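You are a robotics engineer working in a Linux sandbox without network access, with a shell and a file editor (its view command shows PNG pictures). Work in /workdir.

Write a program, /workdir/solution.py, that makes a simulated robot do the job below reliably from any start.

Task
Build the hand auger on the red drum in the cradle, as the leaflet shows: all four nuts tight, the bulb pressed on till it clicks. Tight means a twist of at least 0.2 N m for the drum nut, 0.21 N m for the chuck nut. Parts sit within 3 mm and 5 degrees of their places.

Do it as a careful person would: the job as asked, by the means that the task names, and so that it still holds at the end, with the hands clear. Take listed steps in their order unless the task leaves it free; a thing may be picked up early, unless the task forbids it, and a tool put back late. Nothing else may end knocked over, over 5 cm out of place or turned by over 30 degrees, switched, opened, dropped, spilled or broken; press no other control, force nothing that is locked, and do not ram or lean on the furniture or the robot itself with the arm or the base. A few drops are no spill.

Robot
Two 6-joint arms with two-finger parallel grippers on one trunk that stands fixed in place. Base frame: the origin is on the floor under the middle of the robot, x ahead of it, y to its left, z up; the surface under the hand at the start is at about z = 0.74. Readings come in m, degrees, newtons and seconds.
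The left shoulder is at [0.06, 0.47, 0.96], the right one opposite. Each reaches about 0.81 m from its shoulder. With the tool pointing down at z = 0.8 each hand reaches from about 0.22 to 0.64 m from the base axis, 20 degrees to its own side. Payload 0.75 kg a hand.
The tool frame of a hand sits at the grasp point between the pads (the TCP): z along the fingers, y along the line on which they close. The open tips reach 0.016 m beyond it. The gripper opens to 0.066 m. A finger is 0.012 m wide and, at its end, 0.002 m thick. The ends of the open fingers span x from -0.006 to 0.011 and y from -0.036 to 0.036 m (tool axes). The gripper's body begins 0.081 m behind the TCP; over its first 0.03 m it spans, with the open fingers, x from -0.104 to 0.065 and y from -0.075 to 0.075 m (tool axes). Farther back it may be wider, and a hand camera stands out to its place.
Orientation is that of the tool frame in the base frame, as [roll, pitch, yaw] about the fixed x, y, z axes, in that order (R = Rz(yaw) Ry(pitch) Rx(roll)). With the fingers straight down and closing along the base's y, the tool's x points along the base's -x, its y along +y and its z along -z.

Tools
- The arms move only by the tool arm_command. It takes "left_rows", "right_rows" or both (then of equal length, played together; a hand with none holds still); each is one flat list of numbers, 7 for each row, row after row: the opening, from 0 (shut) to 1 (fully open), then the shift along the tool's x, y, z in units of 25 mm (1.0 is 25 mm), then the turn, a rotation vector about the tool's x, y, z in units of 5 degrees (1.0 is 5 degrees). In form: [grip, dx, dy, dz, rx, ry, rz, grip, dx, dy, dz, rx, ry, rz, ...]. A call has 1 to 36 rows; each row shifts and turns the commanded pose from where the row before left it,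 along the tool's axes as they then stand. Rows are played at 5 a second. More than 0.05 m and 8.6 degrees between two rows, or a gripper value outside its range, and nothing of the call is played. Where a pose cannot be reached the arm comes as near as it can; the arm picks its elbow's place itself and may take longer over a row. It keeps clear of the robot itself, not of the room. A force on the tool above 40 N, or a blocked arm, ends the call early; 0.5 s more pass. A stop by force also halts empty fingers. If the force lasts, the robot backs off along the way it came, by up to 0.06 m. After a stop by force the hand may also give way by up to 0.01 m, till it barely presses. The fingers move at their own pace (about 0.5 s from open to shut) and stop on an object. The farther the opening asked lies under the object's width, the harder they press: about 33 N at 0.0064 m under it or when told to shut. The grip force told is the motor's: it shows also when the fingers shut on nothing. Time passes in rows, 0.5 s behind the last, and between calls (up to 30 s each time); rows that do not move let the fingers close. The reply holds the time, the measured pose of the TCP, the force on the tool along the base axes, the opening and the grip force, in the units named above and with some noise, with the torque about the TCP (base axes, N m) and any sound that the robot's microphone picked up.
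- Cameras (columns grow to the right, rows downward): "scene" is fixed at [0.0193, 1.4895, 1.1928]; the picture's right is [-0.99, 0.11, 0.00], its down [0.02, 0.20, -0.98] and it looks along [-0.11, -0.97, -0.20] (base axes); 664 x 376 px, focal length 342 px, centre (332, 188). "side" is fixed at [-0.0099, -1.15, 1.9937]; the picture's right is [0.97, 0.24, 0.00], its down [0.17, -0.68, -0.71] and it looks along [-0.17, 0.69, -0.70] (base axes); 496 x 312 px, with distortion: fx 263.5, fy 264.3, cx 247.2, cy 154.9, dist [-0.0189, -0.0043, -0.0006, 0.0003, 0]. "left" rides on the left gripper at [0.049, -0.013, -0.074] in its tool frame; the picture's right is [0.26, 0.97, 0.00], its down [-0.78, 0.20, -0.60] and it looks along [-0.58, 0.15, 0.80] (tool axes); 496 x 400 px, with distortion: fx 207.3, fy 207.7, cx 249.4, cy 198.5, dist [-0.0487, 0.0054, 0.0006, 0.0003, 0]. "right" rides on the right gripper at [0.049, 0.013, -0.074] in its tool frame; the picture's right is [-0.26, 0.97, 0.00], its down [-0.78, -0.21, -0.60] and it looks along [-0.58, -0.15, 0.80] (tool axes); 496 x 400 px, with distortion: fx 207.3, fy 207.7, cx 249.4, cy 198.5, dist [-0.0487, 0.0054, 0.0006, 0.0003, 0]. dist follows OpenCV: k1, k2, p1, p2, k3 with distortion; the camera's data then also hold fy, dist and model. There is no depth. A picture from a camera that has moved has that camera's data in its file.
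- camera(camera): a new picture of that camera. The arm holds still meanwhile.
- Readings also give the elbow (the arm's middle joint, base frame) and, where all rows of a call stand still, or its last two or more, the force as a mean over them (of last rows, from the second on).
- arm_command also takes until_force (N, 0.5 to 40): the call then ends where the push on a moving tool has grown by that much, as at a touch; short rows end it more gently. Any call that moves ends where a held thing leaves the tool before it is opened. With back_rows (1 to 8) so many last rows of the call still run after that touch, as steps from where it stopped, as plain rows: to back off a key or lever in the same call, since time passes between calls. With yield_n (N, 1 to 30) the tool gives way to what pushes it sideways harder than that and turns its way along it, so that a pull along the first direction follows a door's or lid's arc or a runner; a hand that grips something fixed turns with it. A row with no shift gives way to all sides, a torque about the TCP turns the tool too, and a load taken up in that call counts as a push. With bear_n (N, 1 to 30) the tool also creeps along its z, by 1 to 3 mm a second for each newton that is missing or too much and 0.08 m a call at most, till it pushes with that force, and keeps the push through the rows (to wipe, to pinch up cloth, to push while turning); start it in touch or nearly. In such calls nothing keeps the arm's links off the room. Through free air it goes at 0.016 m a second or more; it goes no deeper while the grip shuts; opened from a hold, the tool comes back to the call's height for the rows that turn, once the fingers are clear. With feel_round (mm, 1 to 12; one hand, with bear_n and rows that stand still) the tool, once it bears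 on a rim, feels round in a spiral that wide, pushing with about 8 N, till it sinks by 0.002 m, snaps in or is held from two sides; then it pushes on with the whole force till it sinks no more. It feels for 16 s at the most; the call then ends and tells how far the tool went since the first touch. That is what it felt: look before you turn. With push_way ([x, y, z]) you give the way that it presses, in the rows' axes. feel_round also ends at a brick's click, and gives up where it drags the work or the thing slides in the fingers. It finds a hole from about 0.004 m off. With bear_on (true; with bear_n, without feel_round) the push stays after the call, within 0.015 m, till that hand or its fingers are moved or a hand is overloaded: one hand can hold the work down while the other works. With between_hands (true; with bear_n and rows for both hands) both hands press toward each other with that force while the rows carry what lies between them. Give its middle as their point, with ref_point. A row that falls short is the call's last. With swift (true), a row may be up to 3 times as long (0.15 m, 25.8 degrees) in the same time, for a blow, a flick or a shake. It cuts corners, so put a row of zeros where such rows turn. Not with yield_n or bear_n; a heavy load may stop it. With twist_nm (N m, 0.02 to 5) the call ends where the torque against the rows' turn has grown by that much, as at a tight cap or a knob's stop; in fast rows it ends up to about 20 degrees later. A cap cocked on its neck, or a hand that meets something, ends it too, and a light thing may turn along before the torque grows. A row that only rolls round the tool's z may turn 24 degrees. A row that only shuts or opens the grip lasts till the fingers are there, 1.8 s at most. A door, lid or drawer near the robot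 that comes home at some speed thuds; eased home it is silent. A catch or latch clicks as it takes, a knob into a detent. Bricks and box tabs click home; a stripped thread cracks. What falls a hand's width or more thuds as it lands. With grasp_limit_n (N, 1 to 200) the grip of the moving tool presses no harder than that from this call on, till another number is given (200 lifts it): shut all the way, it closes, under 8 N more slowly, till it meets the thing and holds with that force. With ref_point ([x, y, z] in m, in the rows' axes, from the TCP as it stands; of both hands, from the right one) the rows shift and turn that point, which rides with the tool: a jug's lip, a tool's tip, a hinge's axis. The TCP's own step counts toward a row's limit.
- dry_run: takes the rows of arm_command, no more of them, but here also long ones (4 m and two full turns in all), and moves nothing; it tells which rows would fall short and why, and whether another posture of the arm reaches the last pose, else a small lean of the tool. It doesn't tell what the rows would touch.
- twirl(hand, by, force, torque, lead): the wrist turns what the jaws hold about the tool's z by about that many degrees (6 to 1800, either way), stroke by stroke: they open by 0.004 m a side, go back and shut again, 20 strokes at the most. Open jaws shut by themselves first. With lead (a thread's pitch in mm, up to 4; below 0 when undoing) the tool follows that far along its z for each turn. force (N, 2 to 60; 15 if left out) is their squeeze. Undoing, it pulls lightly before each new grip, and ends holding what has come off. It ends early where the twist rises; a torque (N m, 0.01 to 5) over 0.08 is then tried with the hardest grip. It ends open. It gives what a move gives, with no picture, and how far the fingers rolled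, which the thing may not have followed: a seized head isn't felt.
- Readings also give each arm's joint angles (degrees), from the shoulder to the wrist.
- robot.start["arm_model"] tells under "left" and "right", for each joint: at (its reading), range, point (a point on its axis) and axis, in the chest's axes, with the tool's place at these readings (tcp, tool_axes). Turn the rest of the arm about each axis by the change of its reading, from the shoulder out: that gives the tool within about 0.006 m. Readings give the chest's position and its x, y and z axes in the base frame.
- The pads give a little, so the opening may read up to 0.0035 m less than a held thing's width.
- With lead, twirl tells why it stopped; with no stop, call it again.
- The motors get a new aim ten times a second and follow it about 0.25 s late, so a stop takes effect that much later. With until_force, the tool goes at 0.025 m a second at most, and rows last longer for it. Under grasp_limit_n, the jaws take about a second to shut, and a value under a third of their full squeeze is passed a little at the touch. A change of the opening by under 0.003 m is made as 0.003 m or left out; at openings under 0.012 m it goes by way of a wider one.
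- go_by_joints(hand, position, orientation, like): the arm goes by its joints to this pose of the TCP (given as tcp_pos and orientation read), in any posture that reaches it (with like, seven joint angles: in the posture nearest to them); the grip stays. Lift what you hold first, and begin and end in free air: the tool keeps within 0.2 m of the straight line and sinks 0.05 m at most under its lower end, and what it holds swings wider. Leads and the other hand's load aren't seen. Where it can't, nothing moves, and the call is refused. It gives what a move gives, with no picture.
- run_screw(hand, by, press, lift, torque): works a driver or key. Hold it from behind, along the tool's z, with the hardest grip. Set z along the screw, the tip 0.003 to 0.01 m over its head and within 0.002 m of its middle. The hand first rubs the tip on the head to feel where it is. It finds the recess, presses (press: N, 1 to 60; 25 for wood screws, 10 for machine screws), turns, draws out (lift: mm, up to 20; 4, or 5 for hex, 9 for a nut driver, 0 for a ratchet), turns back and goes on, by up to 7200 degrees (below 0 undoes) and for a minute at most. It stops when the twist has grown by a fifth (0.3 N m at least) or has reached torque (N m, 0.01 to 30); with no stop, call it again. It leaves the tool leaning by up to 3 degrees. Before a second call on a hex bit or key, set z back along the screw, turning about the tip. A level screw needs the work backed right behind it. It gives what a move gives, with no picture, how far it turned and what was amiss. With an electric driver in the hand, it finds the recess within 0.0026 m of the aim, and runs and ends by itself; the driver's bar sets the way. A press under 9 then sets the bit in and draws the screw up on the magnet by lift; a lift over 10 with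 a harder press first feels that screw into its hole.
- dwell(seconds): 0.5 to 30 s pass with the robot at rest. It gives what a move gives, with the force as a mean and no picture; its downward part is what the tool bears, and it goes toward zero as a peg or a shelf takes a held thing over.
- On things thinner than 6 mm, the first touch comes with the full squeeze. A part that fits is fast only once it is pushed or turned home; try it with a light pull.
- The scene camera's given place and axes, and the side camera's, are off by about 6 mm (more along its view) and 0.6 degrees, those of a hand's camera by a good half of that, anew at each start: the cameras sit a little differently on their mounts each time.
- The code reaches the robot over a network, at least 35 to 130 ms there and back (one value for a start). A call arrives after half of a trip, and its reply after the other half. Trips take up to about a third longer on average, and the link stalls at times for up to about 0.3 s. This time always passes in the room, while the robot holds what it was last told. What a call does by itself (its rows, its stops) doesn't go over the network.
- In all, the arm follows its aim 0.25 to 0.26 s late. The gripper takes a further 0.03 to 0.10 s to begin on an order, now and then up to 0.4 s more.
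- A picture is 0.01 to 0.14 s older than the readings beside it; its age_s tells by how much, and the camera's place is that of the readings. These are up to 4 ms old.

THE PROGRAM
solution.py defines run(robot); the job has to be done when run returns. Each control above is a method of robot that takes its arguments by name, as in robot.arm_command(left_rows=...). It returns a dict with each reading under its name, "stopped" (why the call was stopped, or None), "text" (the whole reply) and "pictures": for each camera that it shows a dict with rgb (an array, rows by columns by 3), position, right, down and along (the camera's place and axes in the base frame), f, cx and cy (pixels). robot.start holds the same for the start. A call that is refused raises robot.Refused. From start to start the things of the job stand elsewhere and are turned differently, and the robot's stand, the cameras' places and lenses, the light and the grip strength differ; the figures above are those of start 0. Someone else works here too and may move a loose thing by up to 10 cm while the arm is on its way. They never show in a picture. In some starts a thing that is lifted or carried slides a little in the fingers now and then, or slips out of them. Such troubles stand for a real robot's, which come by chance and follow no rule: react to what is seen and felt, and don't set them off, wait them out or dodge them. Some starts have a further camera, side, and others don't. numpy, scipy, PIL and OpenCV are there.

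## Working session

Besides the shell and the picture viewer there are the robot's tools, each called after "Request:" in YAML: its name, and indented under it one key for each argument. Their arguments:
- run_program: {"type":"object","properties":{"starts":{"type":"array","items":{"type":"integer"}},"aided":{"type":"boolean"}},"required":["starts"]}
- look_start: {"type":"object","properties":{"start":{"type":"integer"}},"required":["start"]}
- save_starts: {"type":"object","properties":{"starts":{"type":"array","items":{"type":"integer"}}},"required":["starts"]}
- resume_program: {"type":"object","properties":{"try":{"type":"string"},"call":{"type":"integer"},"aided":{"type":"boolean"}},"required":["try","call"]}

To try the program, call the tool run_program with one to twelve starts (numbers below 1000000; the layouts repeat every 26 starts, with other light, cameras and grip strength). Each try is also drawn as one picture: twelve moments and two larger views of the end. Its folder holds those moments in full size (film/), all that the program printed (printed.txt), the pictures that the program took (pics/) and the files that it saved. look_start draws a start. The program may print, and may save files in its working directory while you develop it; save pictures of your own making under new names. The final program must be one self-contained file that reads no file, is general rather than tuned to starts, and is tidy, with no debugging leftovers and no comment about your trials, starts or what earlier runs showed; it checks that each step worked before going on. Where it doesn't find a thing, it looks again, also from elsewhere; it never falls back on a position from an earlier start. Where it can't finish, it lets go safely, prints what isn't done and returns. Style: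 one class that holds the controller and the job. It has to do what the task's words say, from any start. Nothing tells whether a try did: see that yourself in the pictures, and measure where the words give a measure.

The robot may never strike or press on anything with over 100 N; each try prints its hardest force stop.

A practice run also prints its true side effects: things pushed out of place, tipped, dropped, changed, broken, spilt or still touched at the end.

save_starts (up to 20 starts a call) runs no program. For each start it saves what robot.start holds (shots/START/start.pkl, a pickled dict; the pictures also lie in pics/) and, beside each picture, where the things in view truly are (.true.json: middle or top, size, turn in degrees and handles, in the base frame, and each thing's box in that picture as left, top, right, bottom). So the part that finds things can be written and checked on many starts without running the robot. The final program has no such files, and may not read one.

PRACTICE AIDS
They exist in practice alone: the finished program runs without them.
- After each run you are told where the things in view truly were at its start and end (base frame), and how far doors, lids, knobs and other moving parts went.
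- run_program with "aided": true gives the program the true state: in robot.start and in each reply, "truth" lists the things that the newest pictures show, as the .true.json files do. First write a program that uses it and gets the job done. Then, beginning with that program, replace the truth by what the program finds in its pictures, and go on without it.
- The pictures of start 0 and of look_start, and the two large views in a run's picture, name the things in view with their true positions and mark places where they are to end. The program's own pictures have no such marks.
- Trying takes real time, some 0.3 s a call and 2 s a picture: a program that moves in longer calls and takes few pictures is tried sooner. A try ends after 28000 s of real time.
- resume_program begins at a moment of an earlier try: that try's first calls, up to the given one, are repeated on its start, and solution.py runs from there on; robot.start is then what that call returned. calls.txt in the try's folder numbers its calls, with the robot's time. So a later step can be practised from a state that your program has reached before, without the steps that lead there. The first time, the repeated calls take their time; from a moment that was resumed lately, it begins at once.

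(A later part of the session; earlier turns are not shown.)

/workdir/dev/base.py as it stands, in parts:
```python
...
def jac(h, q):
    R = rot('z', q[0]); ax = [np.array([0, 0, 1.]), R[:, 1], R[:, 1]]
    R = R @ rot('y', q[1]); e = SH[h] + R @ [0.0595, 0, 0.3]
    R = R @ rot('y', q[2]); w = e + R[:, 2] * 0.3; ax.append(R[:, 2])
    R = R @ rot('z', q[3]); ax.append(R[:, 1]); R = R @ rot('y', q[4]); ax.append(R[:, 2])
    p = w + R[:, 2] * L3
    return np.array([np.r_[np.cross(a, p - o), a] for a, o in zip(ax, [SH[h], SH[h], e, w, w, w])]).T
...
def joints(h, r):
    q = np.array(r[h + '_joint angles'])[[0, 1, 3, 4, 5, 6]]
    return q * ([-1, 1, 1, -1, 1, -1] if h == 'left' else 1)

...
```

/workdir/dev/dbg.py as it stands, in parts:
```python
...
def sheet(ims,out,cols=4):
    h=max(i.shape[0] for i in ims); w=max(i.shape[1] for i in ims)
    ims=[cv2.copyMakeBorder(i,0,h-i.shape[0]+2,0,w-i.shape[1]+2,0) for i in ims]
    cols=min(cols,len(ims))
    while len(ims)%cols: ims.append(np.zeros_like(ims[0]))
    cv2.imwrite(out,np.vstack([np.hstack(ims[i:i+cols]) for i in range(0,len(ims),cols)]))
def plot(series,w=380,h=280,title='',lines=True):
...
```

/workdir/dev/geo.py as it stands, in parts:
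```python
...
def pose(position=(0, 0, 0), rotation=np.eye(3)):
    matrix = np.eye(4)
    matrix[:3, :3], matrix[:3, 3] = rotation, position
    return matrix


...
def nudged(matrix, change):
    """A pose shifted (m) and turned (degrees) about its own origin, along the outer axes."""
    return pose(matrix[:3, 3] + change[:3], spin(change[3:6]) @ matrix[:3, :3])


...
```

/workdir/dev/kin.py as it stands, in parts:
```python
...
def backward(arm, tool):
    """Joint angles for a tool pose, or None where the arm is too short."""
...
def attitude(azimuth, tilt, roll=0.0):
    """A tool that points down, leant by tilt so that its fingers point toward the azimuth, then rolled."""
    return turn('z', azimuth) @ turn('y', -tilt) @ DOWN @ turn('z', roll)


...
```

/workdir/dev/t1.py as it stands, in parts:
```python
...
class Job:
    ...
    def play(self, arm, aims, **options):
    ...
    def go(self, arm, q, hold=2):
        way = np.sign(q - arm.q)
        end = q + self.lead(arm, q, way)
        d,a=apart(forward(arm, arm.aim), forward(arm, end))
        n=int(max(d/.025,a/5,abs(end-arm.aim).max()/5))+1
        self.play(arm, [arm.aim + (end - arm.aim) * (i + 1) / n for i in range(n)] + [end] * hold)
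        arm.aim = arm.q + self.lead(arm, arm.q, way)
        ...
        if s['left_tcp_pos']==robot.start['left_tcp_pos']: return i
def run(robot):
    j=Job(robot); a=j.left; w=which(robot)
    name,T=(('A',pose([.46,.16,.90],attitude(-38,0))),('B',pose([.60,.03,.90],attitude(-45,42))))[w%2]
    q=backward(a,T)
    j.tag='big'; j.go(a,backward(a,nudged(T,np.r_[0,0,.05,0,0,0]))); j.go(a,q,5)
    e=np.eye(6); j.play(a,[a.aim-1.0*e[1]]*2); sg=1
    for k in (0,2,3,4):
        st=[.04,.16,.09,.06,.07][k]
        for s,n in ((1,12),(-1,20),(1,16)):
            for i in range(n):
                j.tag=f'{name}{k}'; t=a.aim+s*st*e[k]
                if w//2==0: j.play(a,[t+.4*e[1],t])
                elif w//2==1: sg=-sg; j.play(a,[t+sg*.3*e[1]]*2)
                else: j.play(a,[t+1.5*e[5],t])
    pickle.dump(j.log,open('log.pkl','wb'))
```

```bash
cd /workdir; cat > tmp/p2.py <<'E'
import sys; sys.path.insert(0,'dev')
from dbg import *
from base import fk,jac,rv
ims=[]
for v in range(3):
    for k in (0,2,3,4):
        S=[]
        for w in (2*v,2*v+1):
            log=pickle.load(open(f'runs/012_start{w}/log.pkl','rb'))
            l=[x for x in log if x['tag'][1:]==f'{k}']; d=jac('left',l[0]['q'])[:3,k]; n=np.linalg.norm(d); d/=n
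            a=np.array([np.radians(x['aim'][k])*n for x in l])*1000; p=np.array([x['r']['left_tcp_pos'] for x in l])*1000; S.append(((a-a[0]),(p-p[0])@d))
        ims.append(plot(S,title=f'v{v} j{k}'))
sheet(ims,'tmp/v.png',4)
E
python tmp/p2.py
```

```text
(no output)
```

View /workdir/tmp/v.png

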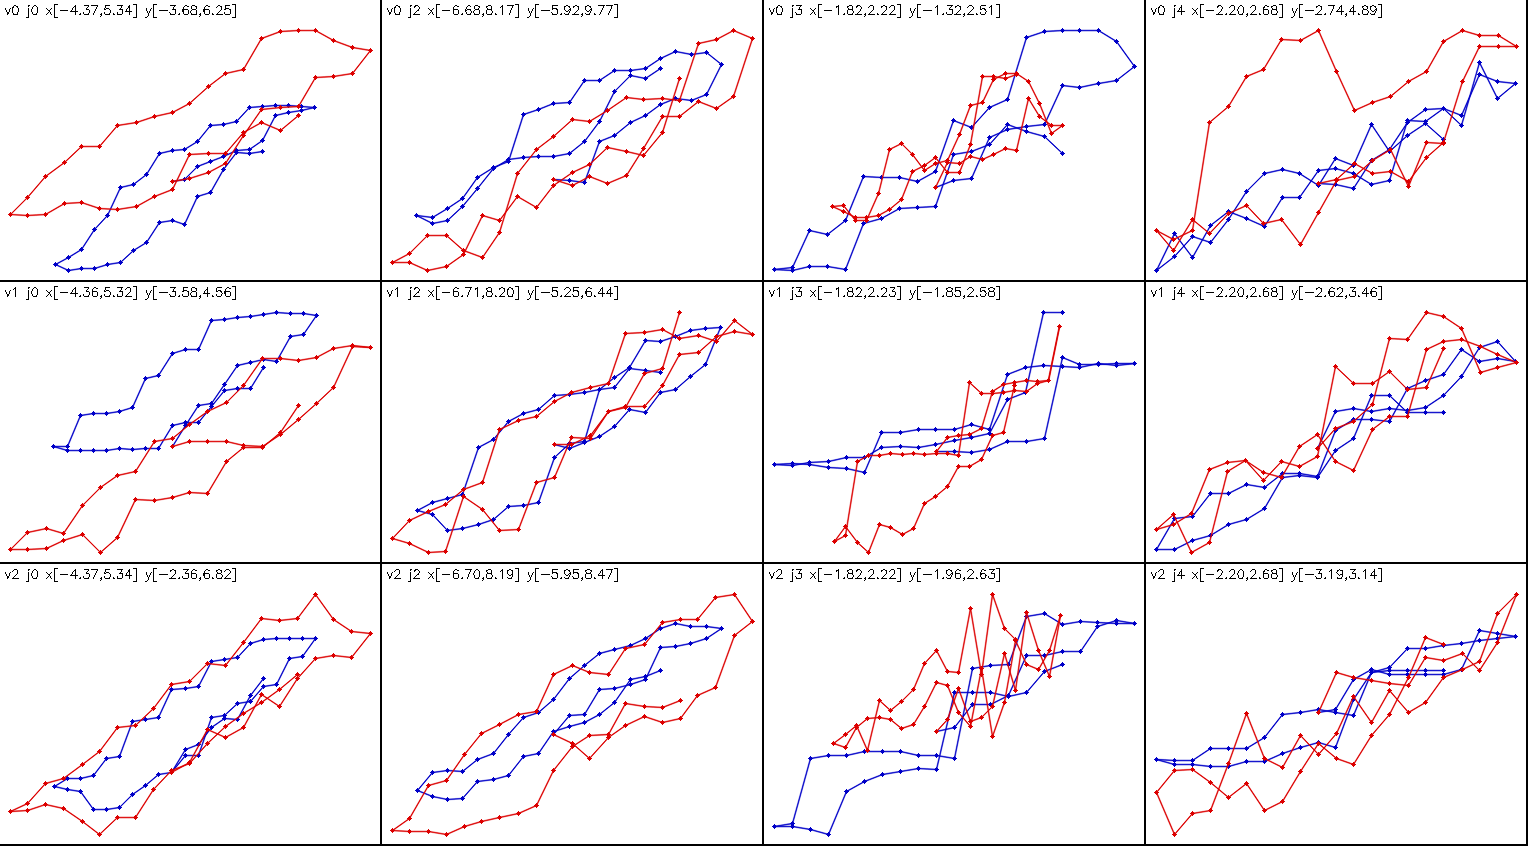

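```bash
cd /workdir; cat > tmp/p3.py <<'E'
import sys; sys.path.insert(0,'dev')
from dbg import *
from base import fk,jac,rv,joints
ims=[]
for f in ('011_start3','011_start19','012_start0','012_start1'):
    log=pickle.load(open(f'runs/{f}/log.pkl','rb'))
    l=[x for x in log if x['h']=='left' and x['tag']!='big' and x['tag'] and (f[:3]=='012' or x['tag'][0]==('A' if f=='011_start3' else 'B')) and 'down' not in x['tag']]
    A=np.array([x['aim'] for x in l]); Q=np.array([joints('left',x['r']) for x in l]); t=np.arange(len(l))
    for k in (0,2,3,4):
        ims.append(plot([(t,A[:,k]-A[0,k]),(t,Q[:,k]-A[0,k])],480,280,title=f'{f} j{k}'))
sheet(ims,'tmp/v.png',4)
E
python tmp/p3.py
```

```text
(no output)
```

View /workdir/tmp/v.png

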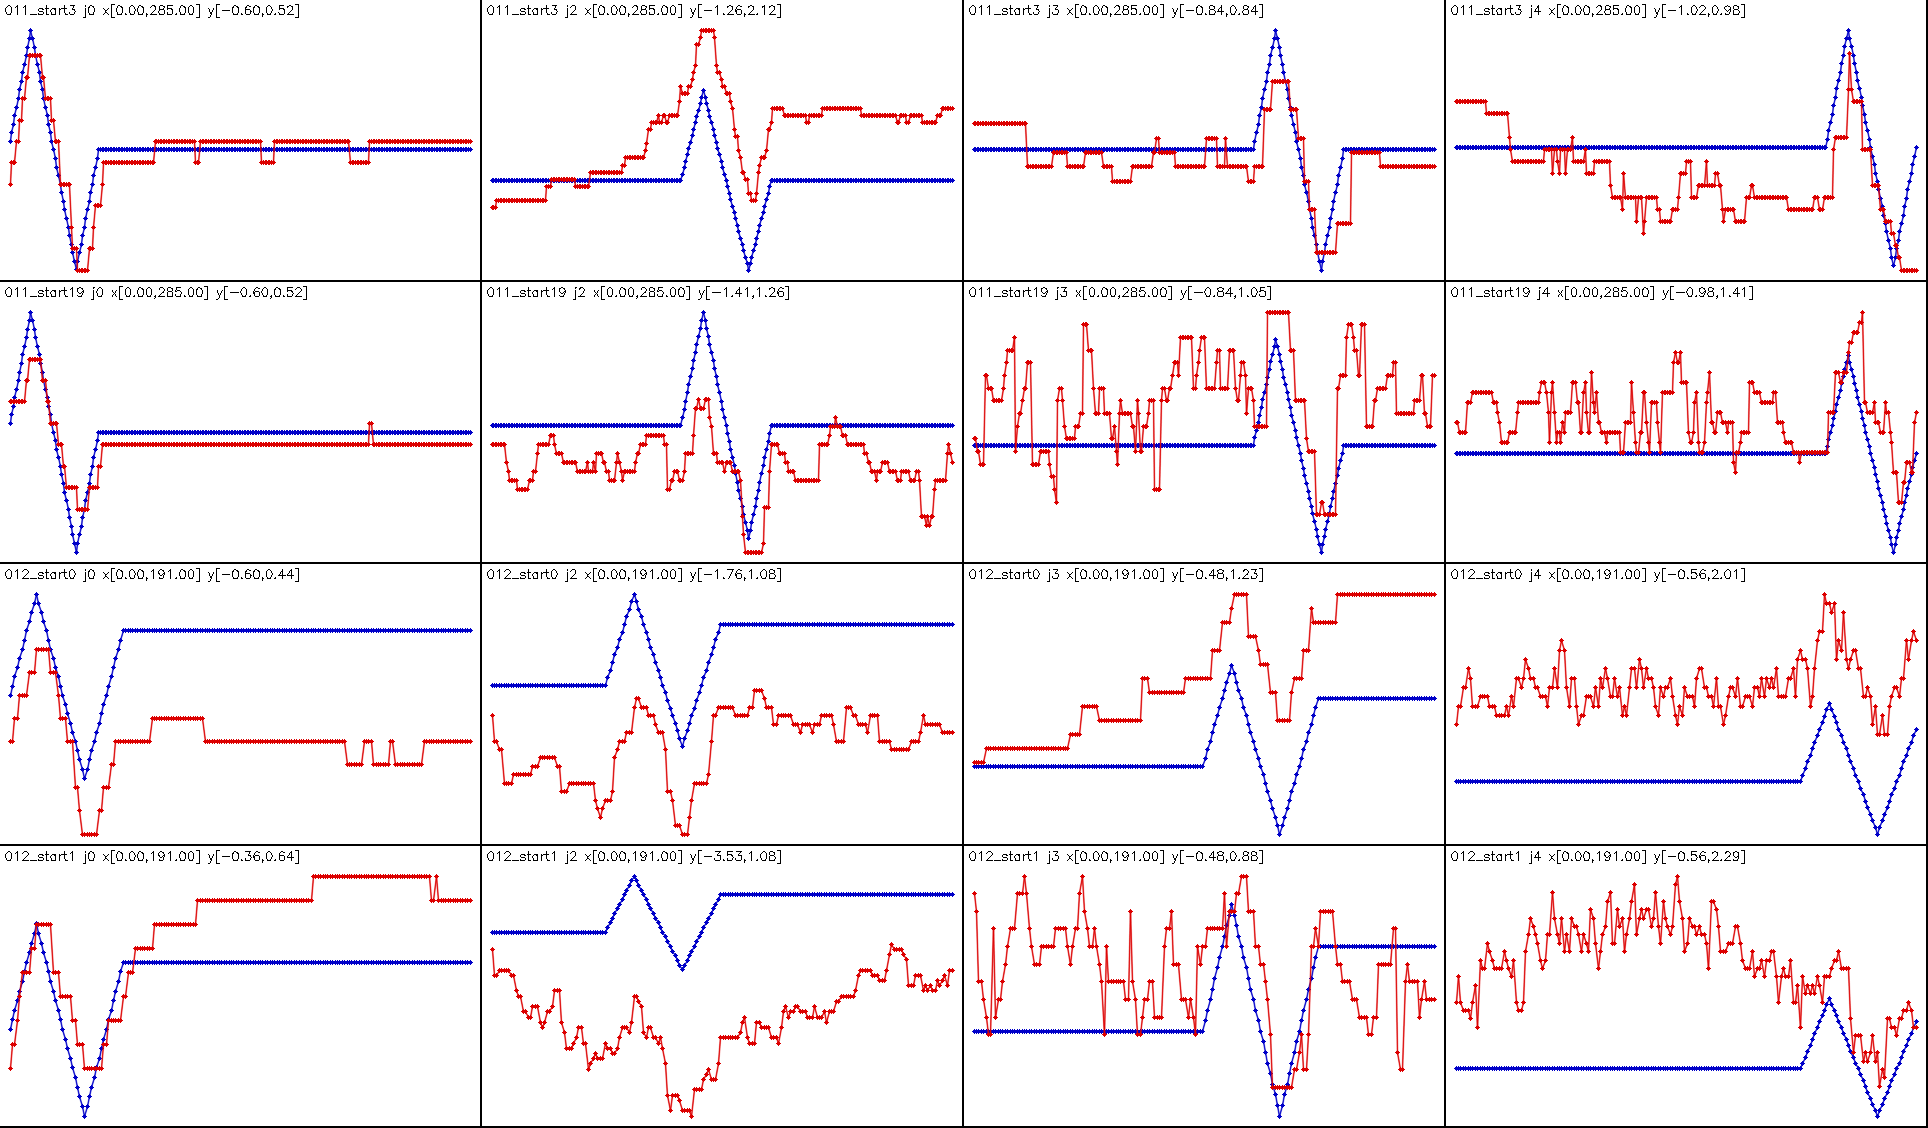

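```bash
cd /workdir; python - <<'E'
s=open('dev/t1.py').read()
s=s[:s.index('def run(robot)')]+'''def run(robot):
    j=Job(robot); a=j.left
    T=pose([.60,.03,.92],attitude(-45,42))
    q=backward(a,T)
    j.tag='big'; j.go(a,backward(a,nudged(T,np.r_[0,0,.05,0,0,0]))); j.go(a,q,5)
    e=np.eye(6); j.play(a,[a.aim-1.0*e[1]]*2); out={}
    Z=[1,0,0,0,0,0,0]
    def rec(name,f,n=25):
        o=[]
        for i in range(n):
            r=f(i); o.append(np.r_[np.array(r['left_joint angles'])[[0,1,3,4,5,6]],np.array(r['left_tcp_pos'])*1000,r['clock']])
        o=np.array(o); out[name]=o; print(name,'step std',np.diff(o,axis=0).std(0),'range',np.ptp(o,axis=0),flush=True)
    rec('dwell',lambda i: robot.dwell(seconds=.8))
    rec('zero',lambda i: robot.arm_command(left_rows=Z))
    rec('other',lambda i: robot.arm_command(right_rows=Z))
    rec('tiny',lambda i: robot.arm_command(left_rows=[1,0,1e-4*(-1)**i,0,0,0,0]))
    rec('zero8',lambda i: robot.arm_command(left_rows=Z*8),15)
    rec('wig',lambda i: robot.arm_command(left_rows=[1,0,.02,0,0,0,0,1,0,-.02,0,0,0,0]))
    rec('wig4',lambda i: robot.arm_command(left_rows=[1,0,.02,0,0,0,0,1,0,-.02,0,0,0,0]*4),15)
    rec('wighold',lambda i: robot.arm_command(left_rows=[1,0,.02,0,0,0,0,1,0,-.02,0,0,0,0]+Z*6),15)
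    rec('until',lambda i: robot.arm_command(left_rows=[1,0,.02,0,0,0,0,1,0,-.02,0,0,0,0],until_force=40))
    rec('yield',lambda i: robot.arm_command(left_rows=[1,0,.02,0,0,0,0,1,0,-.02,0,0,0,0],yield_n=30))
    pickle.dump(out,open('log.pkl','wb'))
'''
open('dev/t1.py','w').write(s)
E
cat dev/geo.py dev/kin.py dev/t1.py > solution.py
```

```text
(no output)
```

Request:
run_program:
  starts: [1]
  aided: true

```text
start 1: the program ran to its end; ended at 273 s after 223 calls; force stops 0; side effects: none; picture: runs/013_start1/film.png
truly, at the start (base frame, m): cable coil middle [0.616, 0.353, 0.838], turned 90.0 degrees; drum cover middle [0.421, 0.361, 0.804], turned -60.0 degrees; thrust ring middle [0.462, -0.199, 0.744], turned 82.0 degrees; pistol grip middle [0.592, -0.063, 0.763], turned 100.0 degrees; cable collet middle [0.543, -0.157, 0.747], turned -8.0 degrees; drum nut middle [0.648, 0.072, 0.747], turned -8.0 degrees; drum nut middle [0.391, -0.172, 0.747], turned 112.0 degrees; drum nut middle [0.336, -0.197, 0.747], turned 145.0 degrees; chuck nut middle [0.406, 0.197, 0.758], turned -29.0 degrees; auger bulb middle [0.396, 0.095, 0.763], turned -136.0 degrees; auger parts board middle [0.4, -0.065, 0.749], turned -90.0 degrees; auger drum middle [0.538, 0.15, 0.787], turned -90.0 degrees; thick washer middle [0.407, -0.269, 0.758], turned -90.0 degrees; short sleeve middle [0.467, -0.269, 0.762], turned -90.0 degrees; thick washer middle [0.407, -0.323, 0.758], turned -90.0 degrees; short sleeve middle [0.467, -0.323, 0.762], turned -90.0 degrees
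truly, at the end (base frame, m): cable coil middle [0.616, 0.353, 0.838], turned 90.0 degrees; drum cover middle [0.421, 0.361, 0.804], turned -60.0 degrees; thrust ring middle [0.462, -0.199, 0.744], turned 82.0 degrees; pistol grip middle [0.592, -0.063, 0.763], turned 100.0 degrees; cable collet middle [0.543, -0.157, 0.747], turned -8.0 degrees; drum nut middle [0.648, 0.072, 0.747], turned -8.0 degrees; drum nut middle [0.391, -0.172, 0.747], turned 112.0 degrees; drum nut middle [0.336, -0.197, 0.747], turned 145.0 degrees; chuck nut middle [0.406, 0.197, 0.758], turned -29.0 degrees; auger bulb middle [0.396, 0.095, 0.763], turned -136.0 degrees; auger drum middle [0.538, 0.15, 0.787], turned -90.0 degrees; leaflet middle [0.808, 0.229, 0.873], turned -85.0 degrees; auger parts board middle [0.4, -0.065, 0.749], turned -90.0 degrees; short sleeve middle [0.467, -0.269, 0.762], turned -90.0 degrees; thick washer middle [0.407, -0.269, 0.758], turned -90.0 degrees; field stack middle [0.61, -0.335, 0.763], turned -90.0 degrees
dwell step std [0.02 0.02 0.03 0.   0.03 0.   0.06 0.07 0.08 0.05] range [ 0.1  0.1  0.2  0.   0.2  0.   0.9  0.8  0.8 33.1]
zero step std [0.   0.   0.   0.   0.02 0.   0.04 0.03 0.03 0.03] range [ 0.   0.   0.   0.   0.1  0.   0.2  0.1  0.3 18.9]
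other step std [0.   0.   0.   0.02 0.   0.   0.   0.   0.03 0.03] range [ 0.   0.   0.   0.1  0.   0.   0.   0.   0.2 18.9]
tiny step std [0.   0.02 0.   0.   0.   0.   0.   0.   0.03 0.03] range [ 0.   0.1  0.   0.   0.   0.   0.   0.   0.2 18.9]
zero8 step std [0.   0.   0.   0.   0.   0.   0.   0.   0.03 0.03] range [ 0.   0.   0.   0.   0.   0.   0.   0.   0.1 30.6]
wig step std [0.02 0.   0.05 0.02 0.03 0.04 0.09 0.06 0.17 0.04] range [ 0.1  0.   0.3  0.1  0.1  0.2  0.5  0.5  1.3 23.7]
wig4 step std [0.03 0.03 0.05 0.   0.   0.03 0.1  0.06 0.14 0.03] range [ 0.1  0.1  0.1  0.   0.   0.1  0.6  0.3  0.7 30.6]
wighold step std [0.05 0.03 0.06 0.   0.05 0.   0.11 0.05 0.23 0.03] range [ 0.1  0.1  0.2  0.   0.1  0.   0.5  0.2  1.3 30.6]
until step std [0.04 0.   0.07 0.   0.   0.   0.14 0.09 0.34 0.03] range [ 0.1  0.   0.4  0.   0.   0.   0.9  0.7  2.2 23.7]
yield step std [0.   0.02 0.02 0.02 0.03 0.   0.03 0.02 0.04 0.04] range [ 0.   0.1  0.1  0.1  0.2  0.   0.2  0.1  0.4 23.9]
```

```bash
cd /workdir; python - <<'E'
s=open('dev/t1.py').read()
s=s[:s.index("    rec('dwell'")].replace("np.diff(o,axis=0).std(0),'range',np.ptp(o,axis=0)","(o[4:]-o[2:-2]).std(0)[:9]/1.41,'amp',(o[2::2].mean(0)-o[3::2].mean(0))[6:9],'drift',(o[-2]-o[2])[6:9]").replace('n=25','n=16')+'''    for nm,kw in (('plain',{}),('yield',dict(yield_n=30))):
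        for d in (.04,.12,.4,.1234567):
            rec(f'{nm} y{d}',lambda i: robot.arm_command(left_rows=[1,0,d*(-1)**i,0,0,0,0]+Z,**kw))
        rec(f'{nm} rx',lambda i: robot.arm_command(left_rows=[1,0,0,0,.2*(-1)**i,0,0]+Z,**kw))
        rec(f'{nm} creep',lambda i: robot.arm_command(left_rows=[1,0,.012,0,0,0,0],**kw),24); print(out[f'{nm} creep'][:,6:9].T-out[f'{nm} creep'][:1,6:9].T)
    pickle.dump(out,open('log.pkl','wb'))
'''
open('dev/t1.py','w').write(s)
E
cat dev/geo.py dev/kin.py dev/t1.py > solution.py
```

```text
(no output)
```

Request:
run_program:
  starts: [1]
  aided: true

```text
start 1: the program ran to its end; ended at 204 s after 211 calls; force stops 0; side effects: none; picture: runs/014_start1/film.png
truly, at the start (base frame, m): cable coil middle [0.616, 0.353, 0.838], turned 90.0 degrees; drum cover middle [0.421, 0.361, 0.804], turned -60.0 degrees; thrust ring middle [0.462, -0.199, 0.744], turned 82.0 degrees; pistol grip middle [0.592, -0.063, 0.763], turned 100.0 degrees; cable collet middle [0.543, -0.157, 0.747], turned -8.0 degrees; drum nut middle [0.648, 0.072, 0.747], turned -8.0 degrees; drum nut middle [0.391, -0.172, 0.747], turned 112.0 degrees; drum nut middle [0.336, -0.197, 0.747], turned 145.0 degrees; chuck nut middle [0.406, 0.197, 0.758], turned -29.0 degrees; auger bulb middle [0.396, 0.095, 0.763], turned -136.0 degrees; auger parts board middle [0.4, -0.065, 0.749], turned -90.0 degrees; auger drum middle [0.538, 0.15, 0.787], turned -90.0 degrees; thick washer middle [0.407, -0.269, 0.758], turned -90.0 degrees; short sleeve middle [0.467, -0.269, 0.762], turned -90.0 degrees; thick washer middle [0.407, -0.323, 0.758], turned -90.0 degrees; short sleeve middle [0.467, -0.323, 0.762], turned -90.0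 degrees
truly, at the end (base frame, m): cable coil middle [0.616, 0.353, 0.838], turned 90.0 degrees; drum cover middle [0.421, 0.361, 0.804], turned -60.0 degrees; thrust ring middle [0.462, -0.199, 0.744], turned 82.0 degrees; pistol grip middle [0.592, -0.063, 0.763], turned 100.0 degrees; cable collet middle [0.543, -0.157, 0.747], turned -8.0 degrees; drum nut middle [0.648, 0.072, 0.747], turned -8.0 degrees; drum nut middle [0.391, -0.172, 0.747], turned 112.0 degrees; drum nut middle [0.336, -0.197, 0.747], turned 145.0 degrees; chuck nut middle [0.406, 0.197, 0.758], turned -29.0 degrees; auger bulb middle [0.396, 0.095, 0.763], turned -136.0 degrees; auger drum middle [0.538, 0.15, 0.787], turned -90.0 degrees; leaflet middle [0.808, 0.229, 0.873], turned -85.0 degrees; auger parts board middle [0.4, -0.065, 0.749], turned -90.0 degrees; short sleeve middle [0.467, -0.269, 0.762], turned -90.0 degrees; thick washer middle [0.407, -0.269, 0.758], turned -90.0 degrees; thick washer middle [0.407, -0.323, 0.758], turned -90.0 degrees
plain y0.04 step std [0.03 0.03 0.03 0.02 0.03 0.02 0.04 0.07 0.12] amp [-0.13 -0.06 -0.07] drift [1.3 0.6 1. ]
plain y0.12 step std [0.03 0.03 0.05 0.03 0.06 0.06 0.09 0.15 0.17] amp [-0.09  0.    0.09] drift [ 0.3  0.4 -0.8]
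plain y0.4 step std [0.05 0.03 0.22 0.05 0.12 0.09 0.46 0.44 1.41] amp [4.24 5.1  1.44] drift [-0.4 -0.3 -1. ]
plain y0.1234567 step std [0.   0.04 0.08 0.04 0.04 0.05 0.15 0.1  0.53] amp [0.   0.01 0.23] drift [-0.5  0.  -1.8]
plain rx step std [0.04 0.   0.13 0.19 0.16 0.26 0.23 0.41 0.73] amp [-2.24 -2.54  0.43] drift [-0.2 -0.2 -0.2]
plain creep step std [0.05 0.   0.04 0.05 0.03 0.07 0.27 0.29 0.11] amp [-0.17 -0.21 -0.04] drift [2.5 2.7 1. ]
[[ 0.   0.   0.   0.   0.   0.   0.   0.   0.  -0.1  0.   0.   0.1  1.3  1.3  1.4  1.4  1.9  2.   2.1  2.1  2.2  2.5  2.5]
 [ 0.  -0.1 -0.1 -0.2 -0.3 -0.4 -0.4 -0.4 -0.4 -0.3 -0.3 -0.2 -0.2  0.9  1.   1.1  1.1  1.9  1.8  1.9  1.9  2.   2.6  2.7]
 [ 0.   0.1  0.3  0.4  0.5  0.6  0.7  0.7  0.6  0.6  0.7  0.8  0.9  0.8  0.9  0.9  0.9  1.2  1.4  1.4  1.4  1.3  1.3  1.3]]
yield y0.04 step std [0.   0.   0.   0.   0.02 0.03 0.03 0.05 0.06] amp [-0.06  0.   -0.03] drift [0.4 0.4 0. ]
yield y0.12 step std [0.   0.   0.02 0.05 0.   0.09 0.08 0.07 0.05] amp [-0.09 -0.06  0.01] drift [0.1 0.  0. ]
yield y0.4 step std [0.03 0.   0.12 0.03 0.05 0.05 0.27 0.22 0.73] amp [3.79 4.43 1.96] drift [ 0.2  0.2 -1.4]
yield y0.1234567 step std [0.   0.   0.02 0.03 0.   0.07 0.04 0.07 0.05] amp [-0.09 -0.01  0.01] drift [-0.2 -0.1 -0.1]
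yield rx step std [0.03 0.   0.03 0.24 0.13 0.19 0.36 0.56 0.26] amp [-1.73 -2.31  0.49] drift [-0.5 -0.2  0.4]
yield creep step std [0.03 0.02 0.04 0.03 0.03 0.06 0.14 0.17 0.13] amp [-0.14 -0.13 -0.15] drift [2.3 1.7 2.6]
[[ 0.  -0.4 -0.4 -0.4 -0.3 -0.3 -0.3 -0.2 -0.2 -0.2 -0.1 -0.1  0.   0.3  0.4  0.6  0.8  1.2  1.2  1.3  1.8  1.9  1.9  2.2]
 [ 0.   0.1  0.  -0.1 -0.1 -0.1 -0.1 -0.1  0.   0.  -0.1  0.   0.   0.5  0.5  0.5  0.7  1.1  1.1  1.1  1.6  1.7  1.7  2.1]
 [ 0.  -0.2 -0.1  0.1  0.2  0.3  0.3  0.4  0.5  0.8  1.   1.1  1.1  0.9  1.1  1.4  1.6  1.8  2.   2.2  2.4  2.4  2.5  2.8]]
```

```bash
cd /workdir; ls; ls dev tmp runs; cat dev/geo.py
```

```text
dev
pics
runs
shots
solution.py
start0
tmp
dev:
base.py
dbg.py
e1.py
geo.py
kin.py
shapefit.py
t1.py

runs:
003_start8
004_start0
005_start0
006_start0
007_start0
007_start3
008_start0
009_start0
010_start0
010_start11
010_start17
010_start20
010_start7
010_start8
011_start19
011_start3
012_start0
012_start1
012_start2
012_start3
012_start4
012_start5
013_start1
014_start1

tmp:
a.png
a.py
all.txt
b.png
crop.py
d1.py
d2.py
d3.py
d4.py
ditems.pkl
ditems2.pkl
f1.py
f2.py
f3.py
g.py
id.py
j1.py
j2.py
jd.pkl
k.py
m.py
m0.png
m1.png
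m2.png
mont.py
mounts.pkl
p1.py
p2.py
p3.py
pnp.py
v.png
v2.png
v3.png
v4.png
from types import SimpleNamespace as Bag

import cv2
import numpy as np
from scipy.spatial import ConvexHull
from scipy.spatial.transform import Rotation

MM = 0.001
UP = np.array([0.0, 0.0, 1.0])


# ---------------------------------------------------------------- frames

def unit(v):
    return v / np.maximum(np.linalg.norm(v, axis=-1, keepdims=True), 1e-12)


def turn(axis, degrees):
    """Rotation matrix about the x, y or z axis."""
    c, s = np.cos(np.radians(degrees)), np.sin(np.radians(degrees))
    if axis == 'x':
        return np.array([[1, 0, 0], [0, c, -s], [0, s, c]])
    if axis == 'y':
        return np.array([[c, 0, s], [0, 1, 0], [-s, 0, c]])
    return np.array([[c, -s, 0], [s, c, 0], [0, 0, 1]])


def spin(vector):
    """Rotation matrix of a rotation vector in degrees."""
    return cv2.Rodrigues(np.radians(np.asarray(vector, float)))[0]


def spin_of(rotation):
    return np.degrees(Rotation.from_matrix(rotation).as_rotvec())


def pose(position=(0, 0, 0), rotation=np.eye(3)):
    matrix = np.eye(4)
    matrix[:3, :3], matrix[:3, 3] = rotation, position
    return matrix


def inverse(matrix):
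    return pose(-matrix[:3, :3].T @ matrix[:3, 3], matrix[:3, :3].T)


def carry(matrix, points):
    return np.asarray(points) @ matrix[:3, :3].T + matrix[:3, 3]


def nudged(matrix, change):
    """A pose shifted (m) and turned (degrees) about its own origin, along the outer axes."""
    return pose(matrix[:3, 3] + change[:3], spin(change[3:6]) @ matrix[:3, :3])


def wrap(degrees, period=360):
    return (degrees + period / 2) % period - period / 2


def heading(v):
    return np.degrees(np.arctan2(v[1], v[0]))


def polar(radius, degrees, z=0.0):
    return np.array([radius * np.cos(np.radians(degrees)), radius * np.sin(np.radians(degrees)), z])


# ---------------------------------------------------------------- solids

def lathe(outline, at=(0, 0, 0)):
    """A solid of revolution about z from a closed (radius, height) outline in mm."""
    return Bag(outline=np.array(outline, float) * MM, at=np.array(at, float) * MM)


def hull(corners):
    """A convex solid from its corners in mm."""
    points = np.array(corners, float) * MM
    convex = ConvexHull(points)
    edges = []
    for face, (simplex, neighbours) in enumerate(zip(convex.simplices, convex.neighbors)):
        for k, other in enumerate(neighbours):
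            if other > face and convex.equations[face, :3] @ convex.equations[other, :3] < 0.995:
                edges.append((*points[np.delete(simplex, k)], convex.equations[face, :3], convex.equations[other, :3]))
    return Bag(outline=None, planes=np.unique(convex.equations.round(7), axis=0), edges=np.array(edges), points=points)


def cast(shape, origin, rays):
    """Distance along each unit ray to the first surface of a shape (a list of solids)."""
    nearest = np.full(len(rays), np.inf)
    with np.errstate(all='ignore'):
        for solid in shape:
            if solid.outline is None:
                slope = rays @ solid.planes[:, :3].T
                t = -(solid.planes[:, :3] @ origin + solid.planes[:, 3]) / slope
                enter, leave = np.where(slope < 0, t, 0).max(1), np.where(slope >= 0, t, np.inf).min(1)
                nearest = np.minimum(nearest, np.where((enter < leave) & (enter > 0), enter, np.inf))
                continue
            o = origin - solid.at
            a, b, c = (rays[:, :2] ** 2).sum(1), rays[:, :2] @ o[:2], o[:2] @ o[:2]
            for (r0, z0), (r1, z1) in zip(solid.outline, np.roll(solid.outline, -1, 0)):
                if z0 == z1:
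                    t = (z0 - o[2]) / rays[:, 2]
                    square = a * t * t + 2 * b * t + c
                    hits = [(t, (square - r0 * r0) * (square - r1 * r1) <= 0)]
                elif r0 or r1:
                    k = (r1 - r0) / (z1 - z0)
                    u, v = k * rays[:, 2], r0 + k * (o[2] - z0)
                    root = np.sqrt((b - u * v) ** 2 - (a - u * u) * (c - v * v))
                    both = [(u * v - b + s * root) / (a - u * u) for s in (-1, 1)]
                    hits = [(t, (o[2] + t * rays[:, 2] - z0) * (o[2] + t * rays[:, 2] - z1) <= 0) for t in both]
                else:
                    continue
                for t, valid in hits:
                    nearest = np.where(valid & (t > 0) & (t < nearest), t, nearest)
    return nearest


def edge_points(shape, eye, spacing):
    """Points and tangents on the creases and limbs of a shape as it is seen from the eye."""
    points, tangents = [], []

    def line(a, b):
        count = int(np.linalg.norm(np.cross(b - a, unit(a - eye))) / spacing + 0.5)
        if count:
            points.append(a + np.outer((np.arange(count) + 0.5) / count, b - a))
            tangents.append(np.tile(unit(b - a), (count, 1)))

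    for solid in shape:
        if solid.outline is None:
            for a, b, one, two in solid.edges:
                facing = one @ (eye - a), two @ (eye - a)
                if max(facing) > 0 and (min(facing) < 0 or one @ two < 0.6):
                    line(a, b)
            continue
        o = eye - solid.at
        for (r0, z0), (r1, z1) in zip(solid.outline, np.roll(solid.outline, -1, 0)):
            if r0:
                angles = np.linspace(0, 2 * np.pi, max(10, int(2 * np.pi * r0 / spacing)), endpoint=False)
                ring = np.c_[np.cos(angles), np.sin(angles), 0 * angles]
                points.append(solid.at + r0 * ring + z0 * UP)
                tangents.append(np.cross(UP, ring))
            if z1 > z0 and (r0 or r1):
                cosine = (r0 + (r1 - r0) / (z1 - z0) * (o[2] - z0)) / max(np.hypot(o[0], o[1]), 1e-9)
                for side in (-1, 1) if abs(cosine) < 1 else ():
                    angle = heading(o) + side * np.degrees(np.arccos(cosine))
                    line(solid.at + polar(r0, angle, z0), solid.at + polar(r1, angle, z1))
    return np.vstack(points), np.vstack(tangents)


# ---------------------------------------------------------------- pictures

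def make_view(picture):
    """A picture with its lens and its camera's pose as read."""
    rotation = Rotation.from_matrix(np.array([picture['right'], picture['down'], picture['along']]).T).as_matrix()
    return Bag(rgb=np.asarray(picture['rgb']).astype(np.float32), pose=pose(picture['position'], rotation),
               focal=np.array([picture['f'], picture.get('fy', picture['f'])]),
               centre=np.array([picture['cx'], picture['cy']]), dist=np.array(picture.get('dist', np.zeros(5)), float))


def distort(view, xy):
    k1, k2, p1, p2, k3 = view.dist
    x, y = xy[..., 0], xy[..., 1]
    r = np.minimum(x * x + y * y, 4)
    scale = 1 + r * (k1 + r * (k2 + r * k3))
    return np.stack([x * scale + 2 * p1 * x * y + p2 * (r + 2 * x * x), y * scale + 2 * p2 * x * y + p1 * (r + 2 * y * y)], -1)


def project(view, points):
    """Pixels of points that are given in the camera's frame."""
    return distort(view, points[..., :2] / np.maximum(points[..., 2:], 1e-4)) * view.focal + view.centre - HALF


def rays_of(view, pixels):
    wanted = (np.asarray(pixels, float) + HALF - view.centre) / view.focal
    xy = wanted
    for _ in range(6):
        xy = xy + wanted - distort(view, xy)
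    return unit(np.concatenate([xy, np.ones_like(xy[..., :1])], -1))


HALF = 0.5


def sample(image, pixels):
    flat = np.asarray(pixels, np.float32).reshape(len(pixels), -1, 2)
    values = cv2.remap(image, flat, None, cv2.INTER_LINEAR, borderMode=cv2.BORDER_REPLICATE)
    return values.reshape(pixels.shape[:-1] + image.shape[2:])


def depth_of(things, rays):
    """Distance to the nearest of some (shape, pose in the camera's frame) along each ray."""
    depth = np.full(len(rays), np.inf)
    for shape, place in things:
        depth = np.minimum(depth, cast(shape, inverse(place)[:3, 3], rays @ place[:3, :3]))
    return depth


def contour(view, shape, place, screens=(), step=2.5):
    """The visible edges of a shape at a pose in the camera's frame; screens may hide some of them."""
    eye = inverse(place)[:3, 3]
    local, tangents = edge_points(shape, eye, step * np.linalg.norm(eye) / view.focal[0])
    points = carry(place, local)
    pixels = project(view, points)
    along = project(view, carry(place, local + 1e-4 * tangents)) - pixels
    normals = unit(along[:, ::-1] * [1, -1])
    reach = np.linalg.norm(points, axis=1)
    keep = (points[:, 2] > 0.01) & (pixels > 4).all(1) & (pixels < np.array(view.rgb.shape[1::-1]) - 5).all(1)
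    index = np.flatnonzero(keep)
    local, pixels, normals, reach = local[keep], pixels[keep], normals[keep], reach[keep]
    offsets = np.array([-0.1, 0.1, -1.5, 1.5])
    rays = rays_of(view, pixels + offsets[:, None, None] * normals).reshape(-1, 3)
    own = depth_of([(shape, place)], rays).reshape(4, -1) - reach
    other = depth_of(screens, rays).reshape(4, -1) - reach
    slack = 0.004 * reach + 0.3 * MM
    keep = (own[:2].max(0) > -slack) & (other.min(0) > -3 * MM)
    side = np.isinf(own[1]).astype(int) - np.isinf(own[0])
    inner = side == 0
    keep &= ~inner | np.isfinite(own).all(0)
    normals = normals * np.where(side < 0, -1, 1)[:, None]
    return Bag(local=local[keep], pixels=pixels[keep], normals=normals[keep], outer=~inner[keep], index=index[keep])


def edge_strength(view, pixels, normals, reach):
    """Colour slope across each edge point, every half pixel within reach of it."""
    steps = np.arange(-reach - 1, reach + 1.01, 0.5)
    line = pixels[:, None] + steps[:, None] * normals[:, None]
    aside = normals[:, None, ::-1] * [1, -1]
    colours = sum(sample(view.rgb, line + k * aside) for k in (-0.9, 0, 0.9)) / 3
    slope = (colours[:, 4:] + colours[:, 3:-1] - colours[:, 1:-3] - colours[:, :-4]) / 3
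    return steps[2:-2], np.linalg.norm(slope, axis=2)


def match_edges(view, edges, reach):
    """For each edge point the offset to the picture's likeliest edge, and how much to trust it."""
    steps, strength = edge_strength(view, edges.pixels, edges.normals, np.ceil(reach) + 1)
    left, middle, right = strength[:, :-2], strength[:, 1:-1], strength[:, 2:]
    score = ((middle >= left) & (middle > right)) * middle / (middle + 25) * np.exp(-(steps[1:-1] / reach) ** 2)
    rows, best = np.arange(len(score)), score.argmax(1)
    a, b, c = left[rows, best], middle[rows, best], right[rows, best]
    offset = steps[1:-1][best] + 0.25 * (a - c) / np.minimum(a - 2 * b + c, -1e-6)
    trust = (score[rows, best] > 0) * np.clip((b - 4) / 12, 0, 1)
    return np.where(trust > 0, offset, 0), trust


def fit(layout, spread, reaches=(5, 3, 2, 1.5, 1.5), start=None):
    """Fits parameters so that modelled edges meet those in the pictures.

    layout(x) lists (view, shape, pose in the camera's frame, screens); spread is each parameter's prior deviation from zero.
    """
    spread = np.array(spread, float)
    x = np.zeros(len(spread)) if start is None else np.array(start, float)
    result = Bag(x=x, score=0.0, scores=[], count=0, error=spread, covariance=np.diag(spread ** 2))
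    for reach in reaches:
        items = layout(x)
        varied = [layout(x + 0.01 * spread * e) for e in np.eye(len(x))]
        slopes, offsets, weights, scores = [], [], [], []
        for k, (view, shape, place, screens) in enumerate(items):
            edges = contour(view, shape, place, screens)
            if len(edges.local) < 3:
                scores.append(0.0)
                continue
            offset, trust = match_edges(view, edges, reach)
            moved = np.array([project(view, carry(other[k][2], edges.local)) for other in varied])
            slopes.append(((moved - edges.pixels) * edges.normals).sum(2).T / 0.01)
            offsets.append(offset)
            weights.append(trust * np.where(edges.outer, 1.0, 0.4))
            scores.append(np.average(trust * (abs(offset) < 1), weights=np.where(edges.outer, 1.0, 0.2)))
        if not slopes:
            return result
        slope, offset, weight = np.vstack(slopes), np.concatenate(offsets), np.concatenate(weights)
        step = np.zeros(len(x))
        for scale in np.array([1, 0.6, 0.4, 0.3, 0.3]) * reach:
            w = weight / (1 + ((offset - slope @ step) / scale) ** 2) ** 2
            normal = slope.T @ (slope * w[:, None]) + np.eye(len(x))
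            step = np.linalg.solve(normal, slope.T @ (w * offset) - x / spread)
        x = x + step * spread
        covariance = np.linalg.inv(normal) * np.outer(spread, spread)
        result = Bag(x=x, score=float(np.mean(scores)), scores=scores, count=len(offset), error=np.sqrt(np.diag(covariance)),
                     covariance=covariance, rms=np.sqrt(np.average((offset - slope @ step) ** 2, weights=w + 1e-9)))
    return result


def best_shift(view, edges, reach):
    """The shift in the picture, within reach, that lays the edge points best on edges."""
    smooth = cv2.GaussianBlur(view.rgb, (0, 0), 1.0)
    dx, dy = cv2.Sobel(smooth, -1, 1, 0) / 8, cv2.Sobel(smooth, -1, 0, 1) / 8
    pad = reach + 1
    dx, dy = (cv2.copyMakeBorder(d, pad, pad, pad, pad, cv2.BORDER_CONSTANT) for d in (dx, dy))
    total = np.zeros((2 * reach + 1,) * 2)
    for (u, v), (nx, ny), outer in zip(edges.pixels.round().astype(int) + 1, edges.normals, edges.outer):
        window = slice(v, v + 2 * reach + 1), slice(u, u + 2 * reach + 1)
        across = np.linalg.norm(dx[window] * nx + dy[window] * ny, axis=2)
        along = np.linalg.norm(dx[window] * ny - dy[window] * nx, axis=2)
        total += (1.0 if outer else 0.4) * np.maximum(across - along, 0) / (across + 8)
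    v, u = np.unravel_index(total.argmax(), total.shape)
    return np.array([u, v]) - reach, total.max() / max(np.where(edges.outer, 1.0, 0.4).sum(), 1)
```

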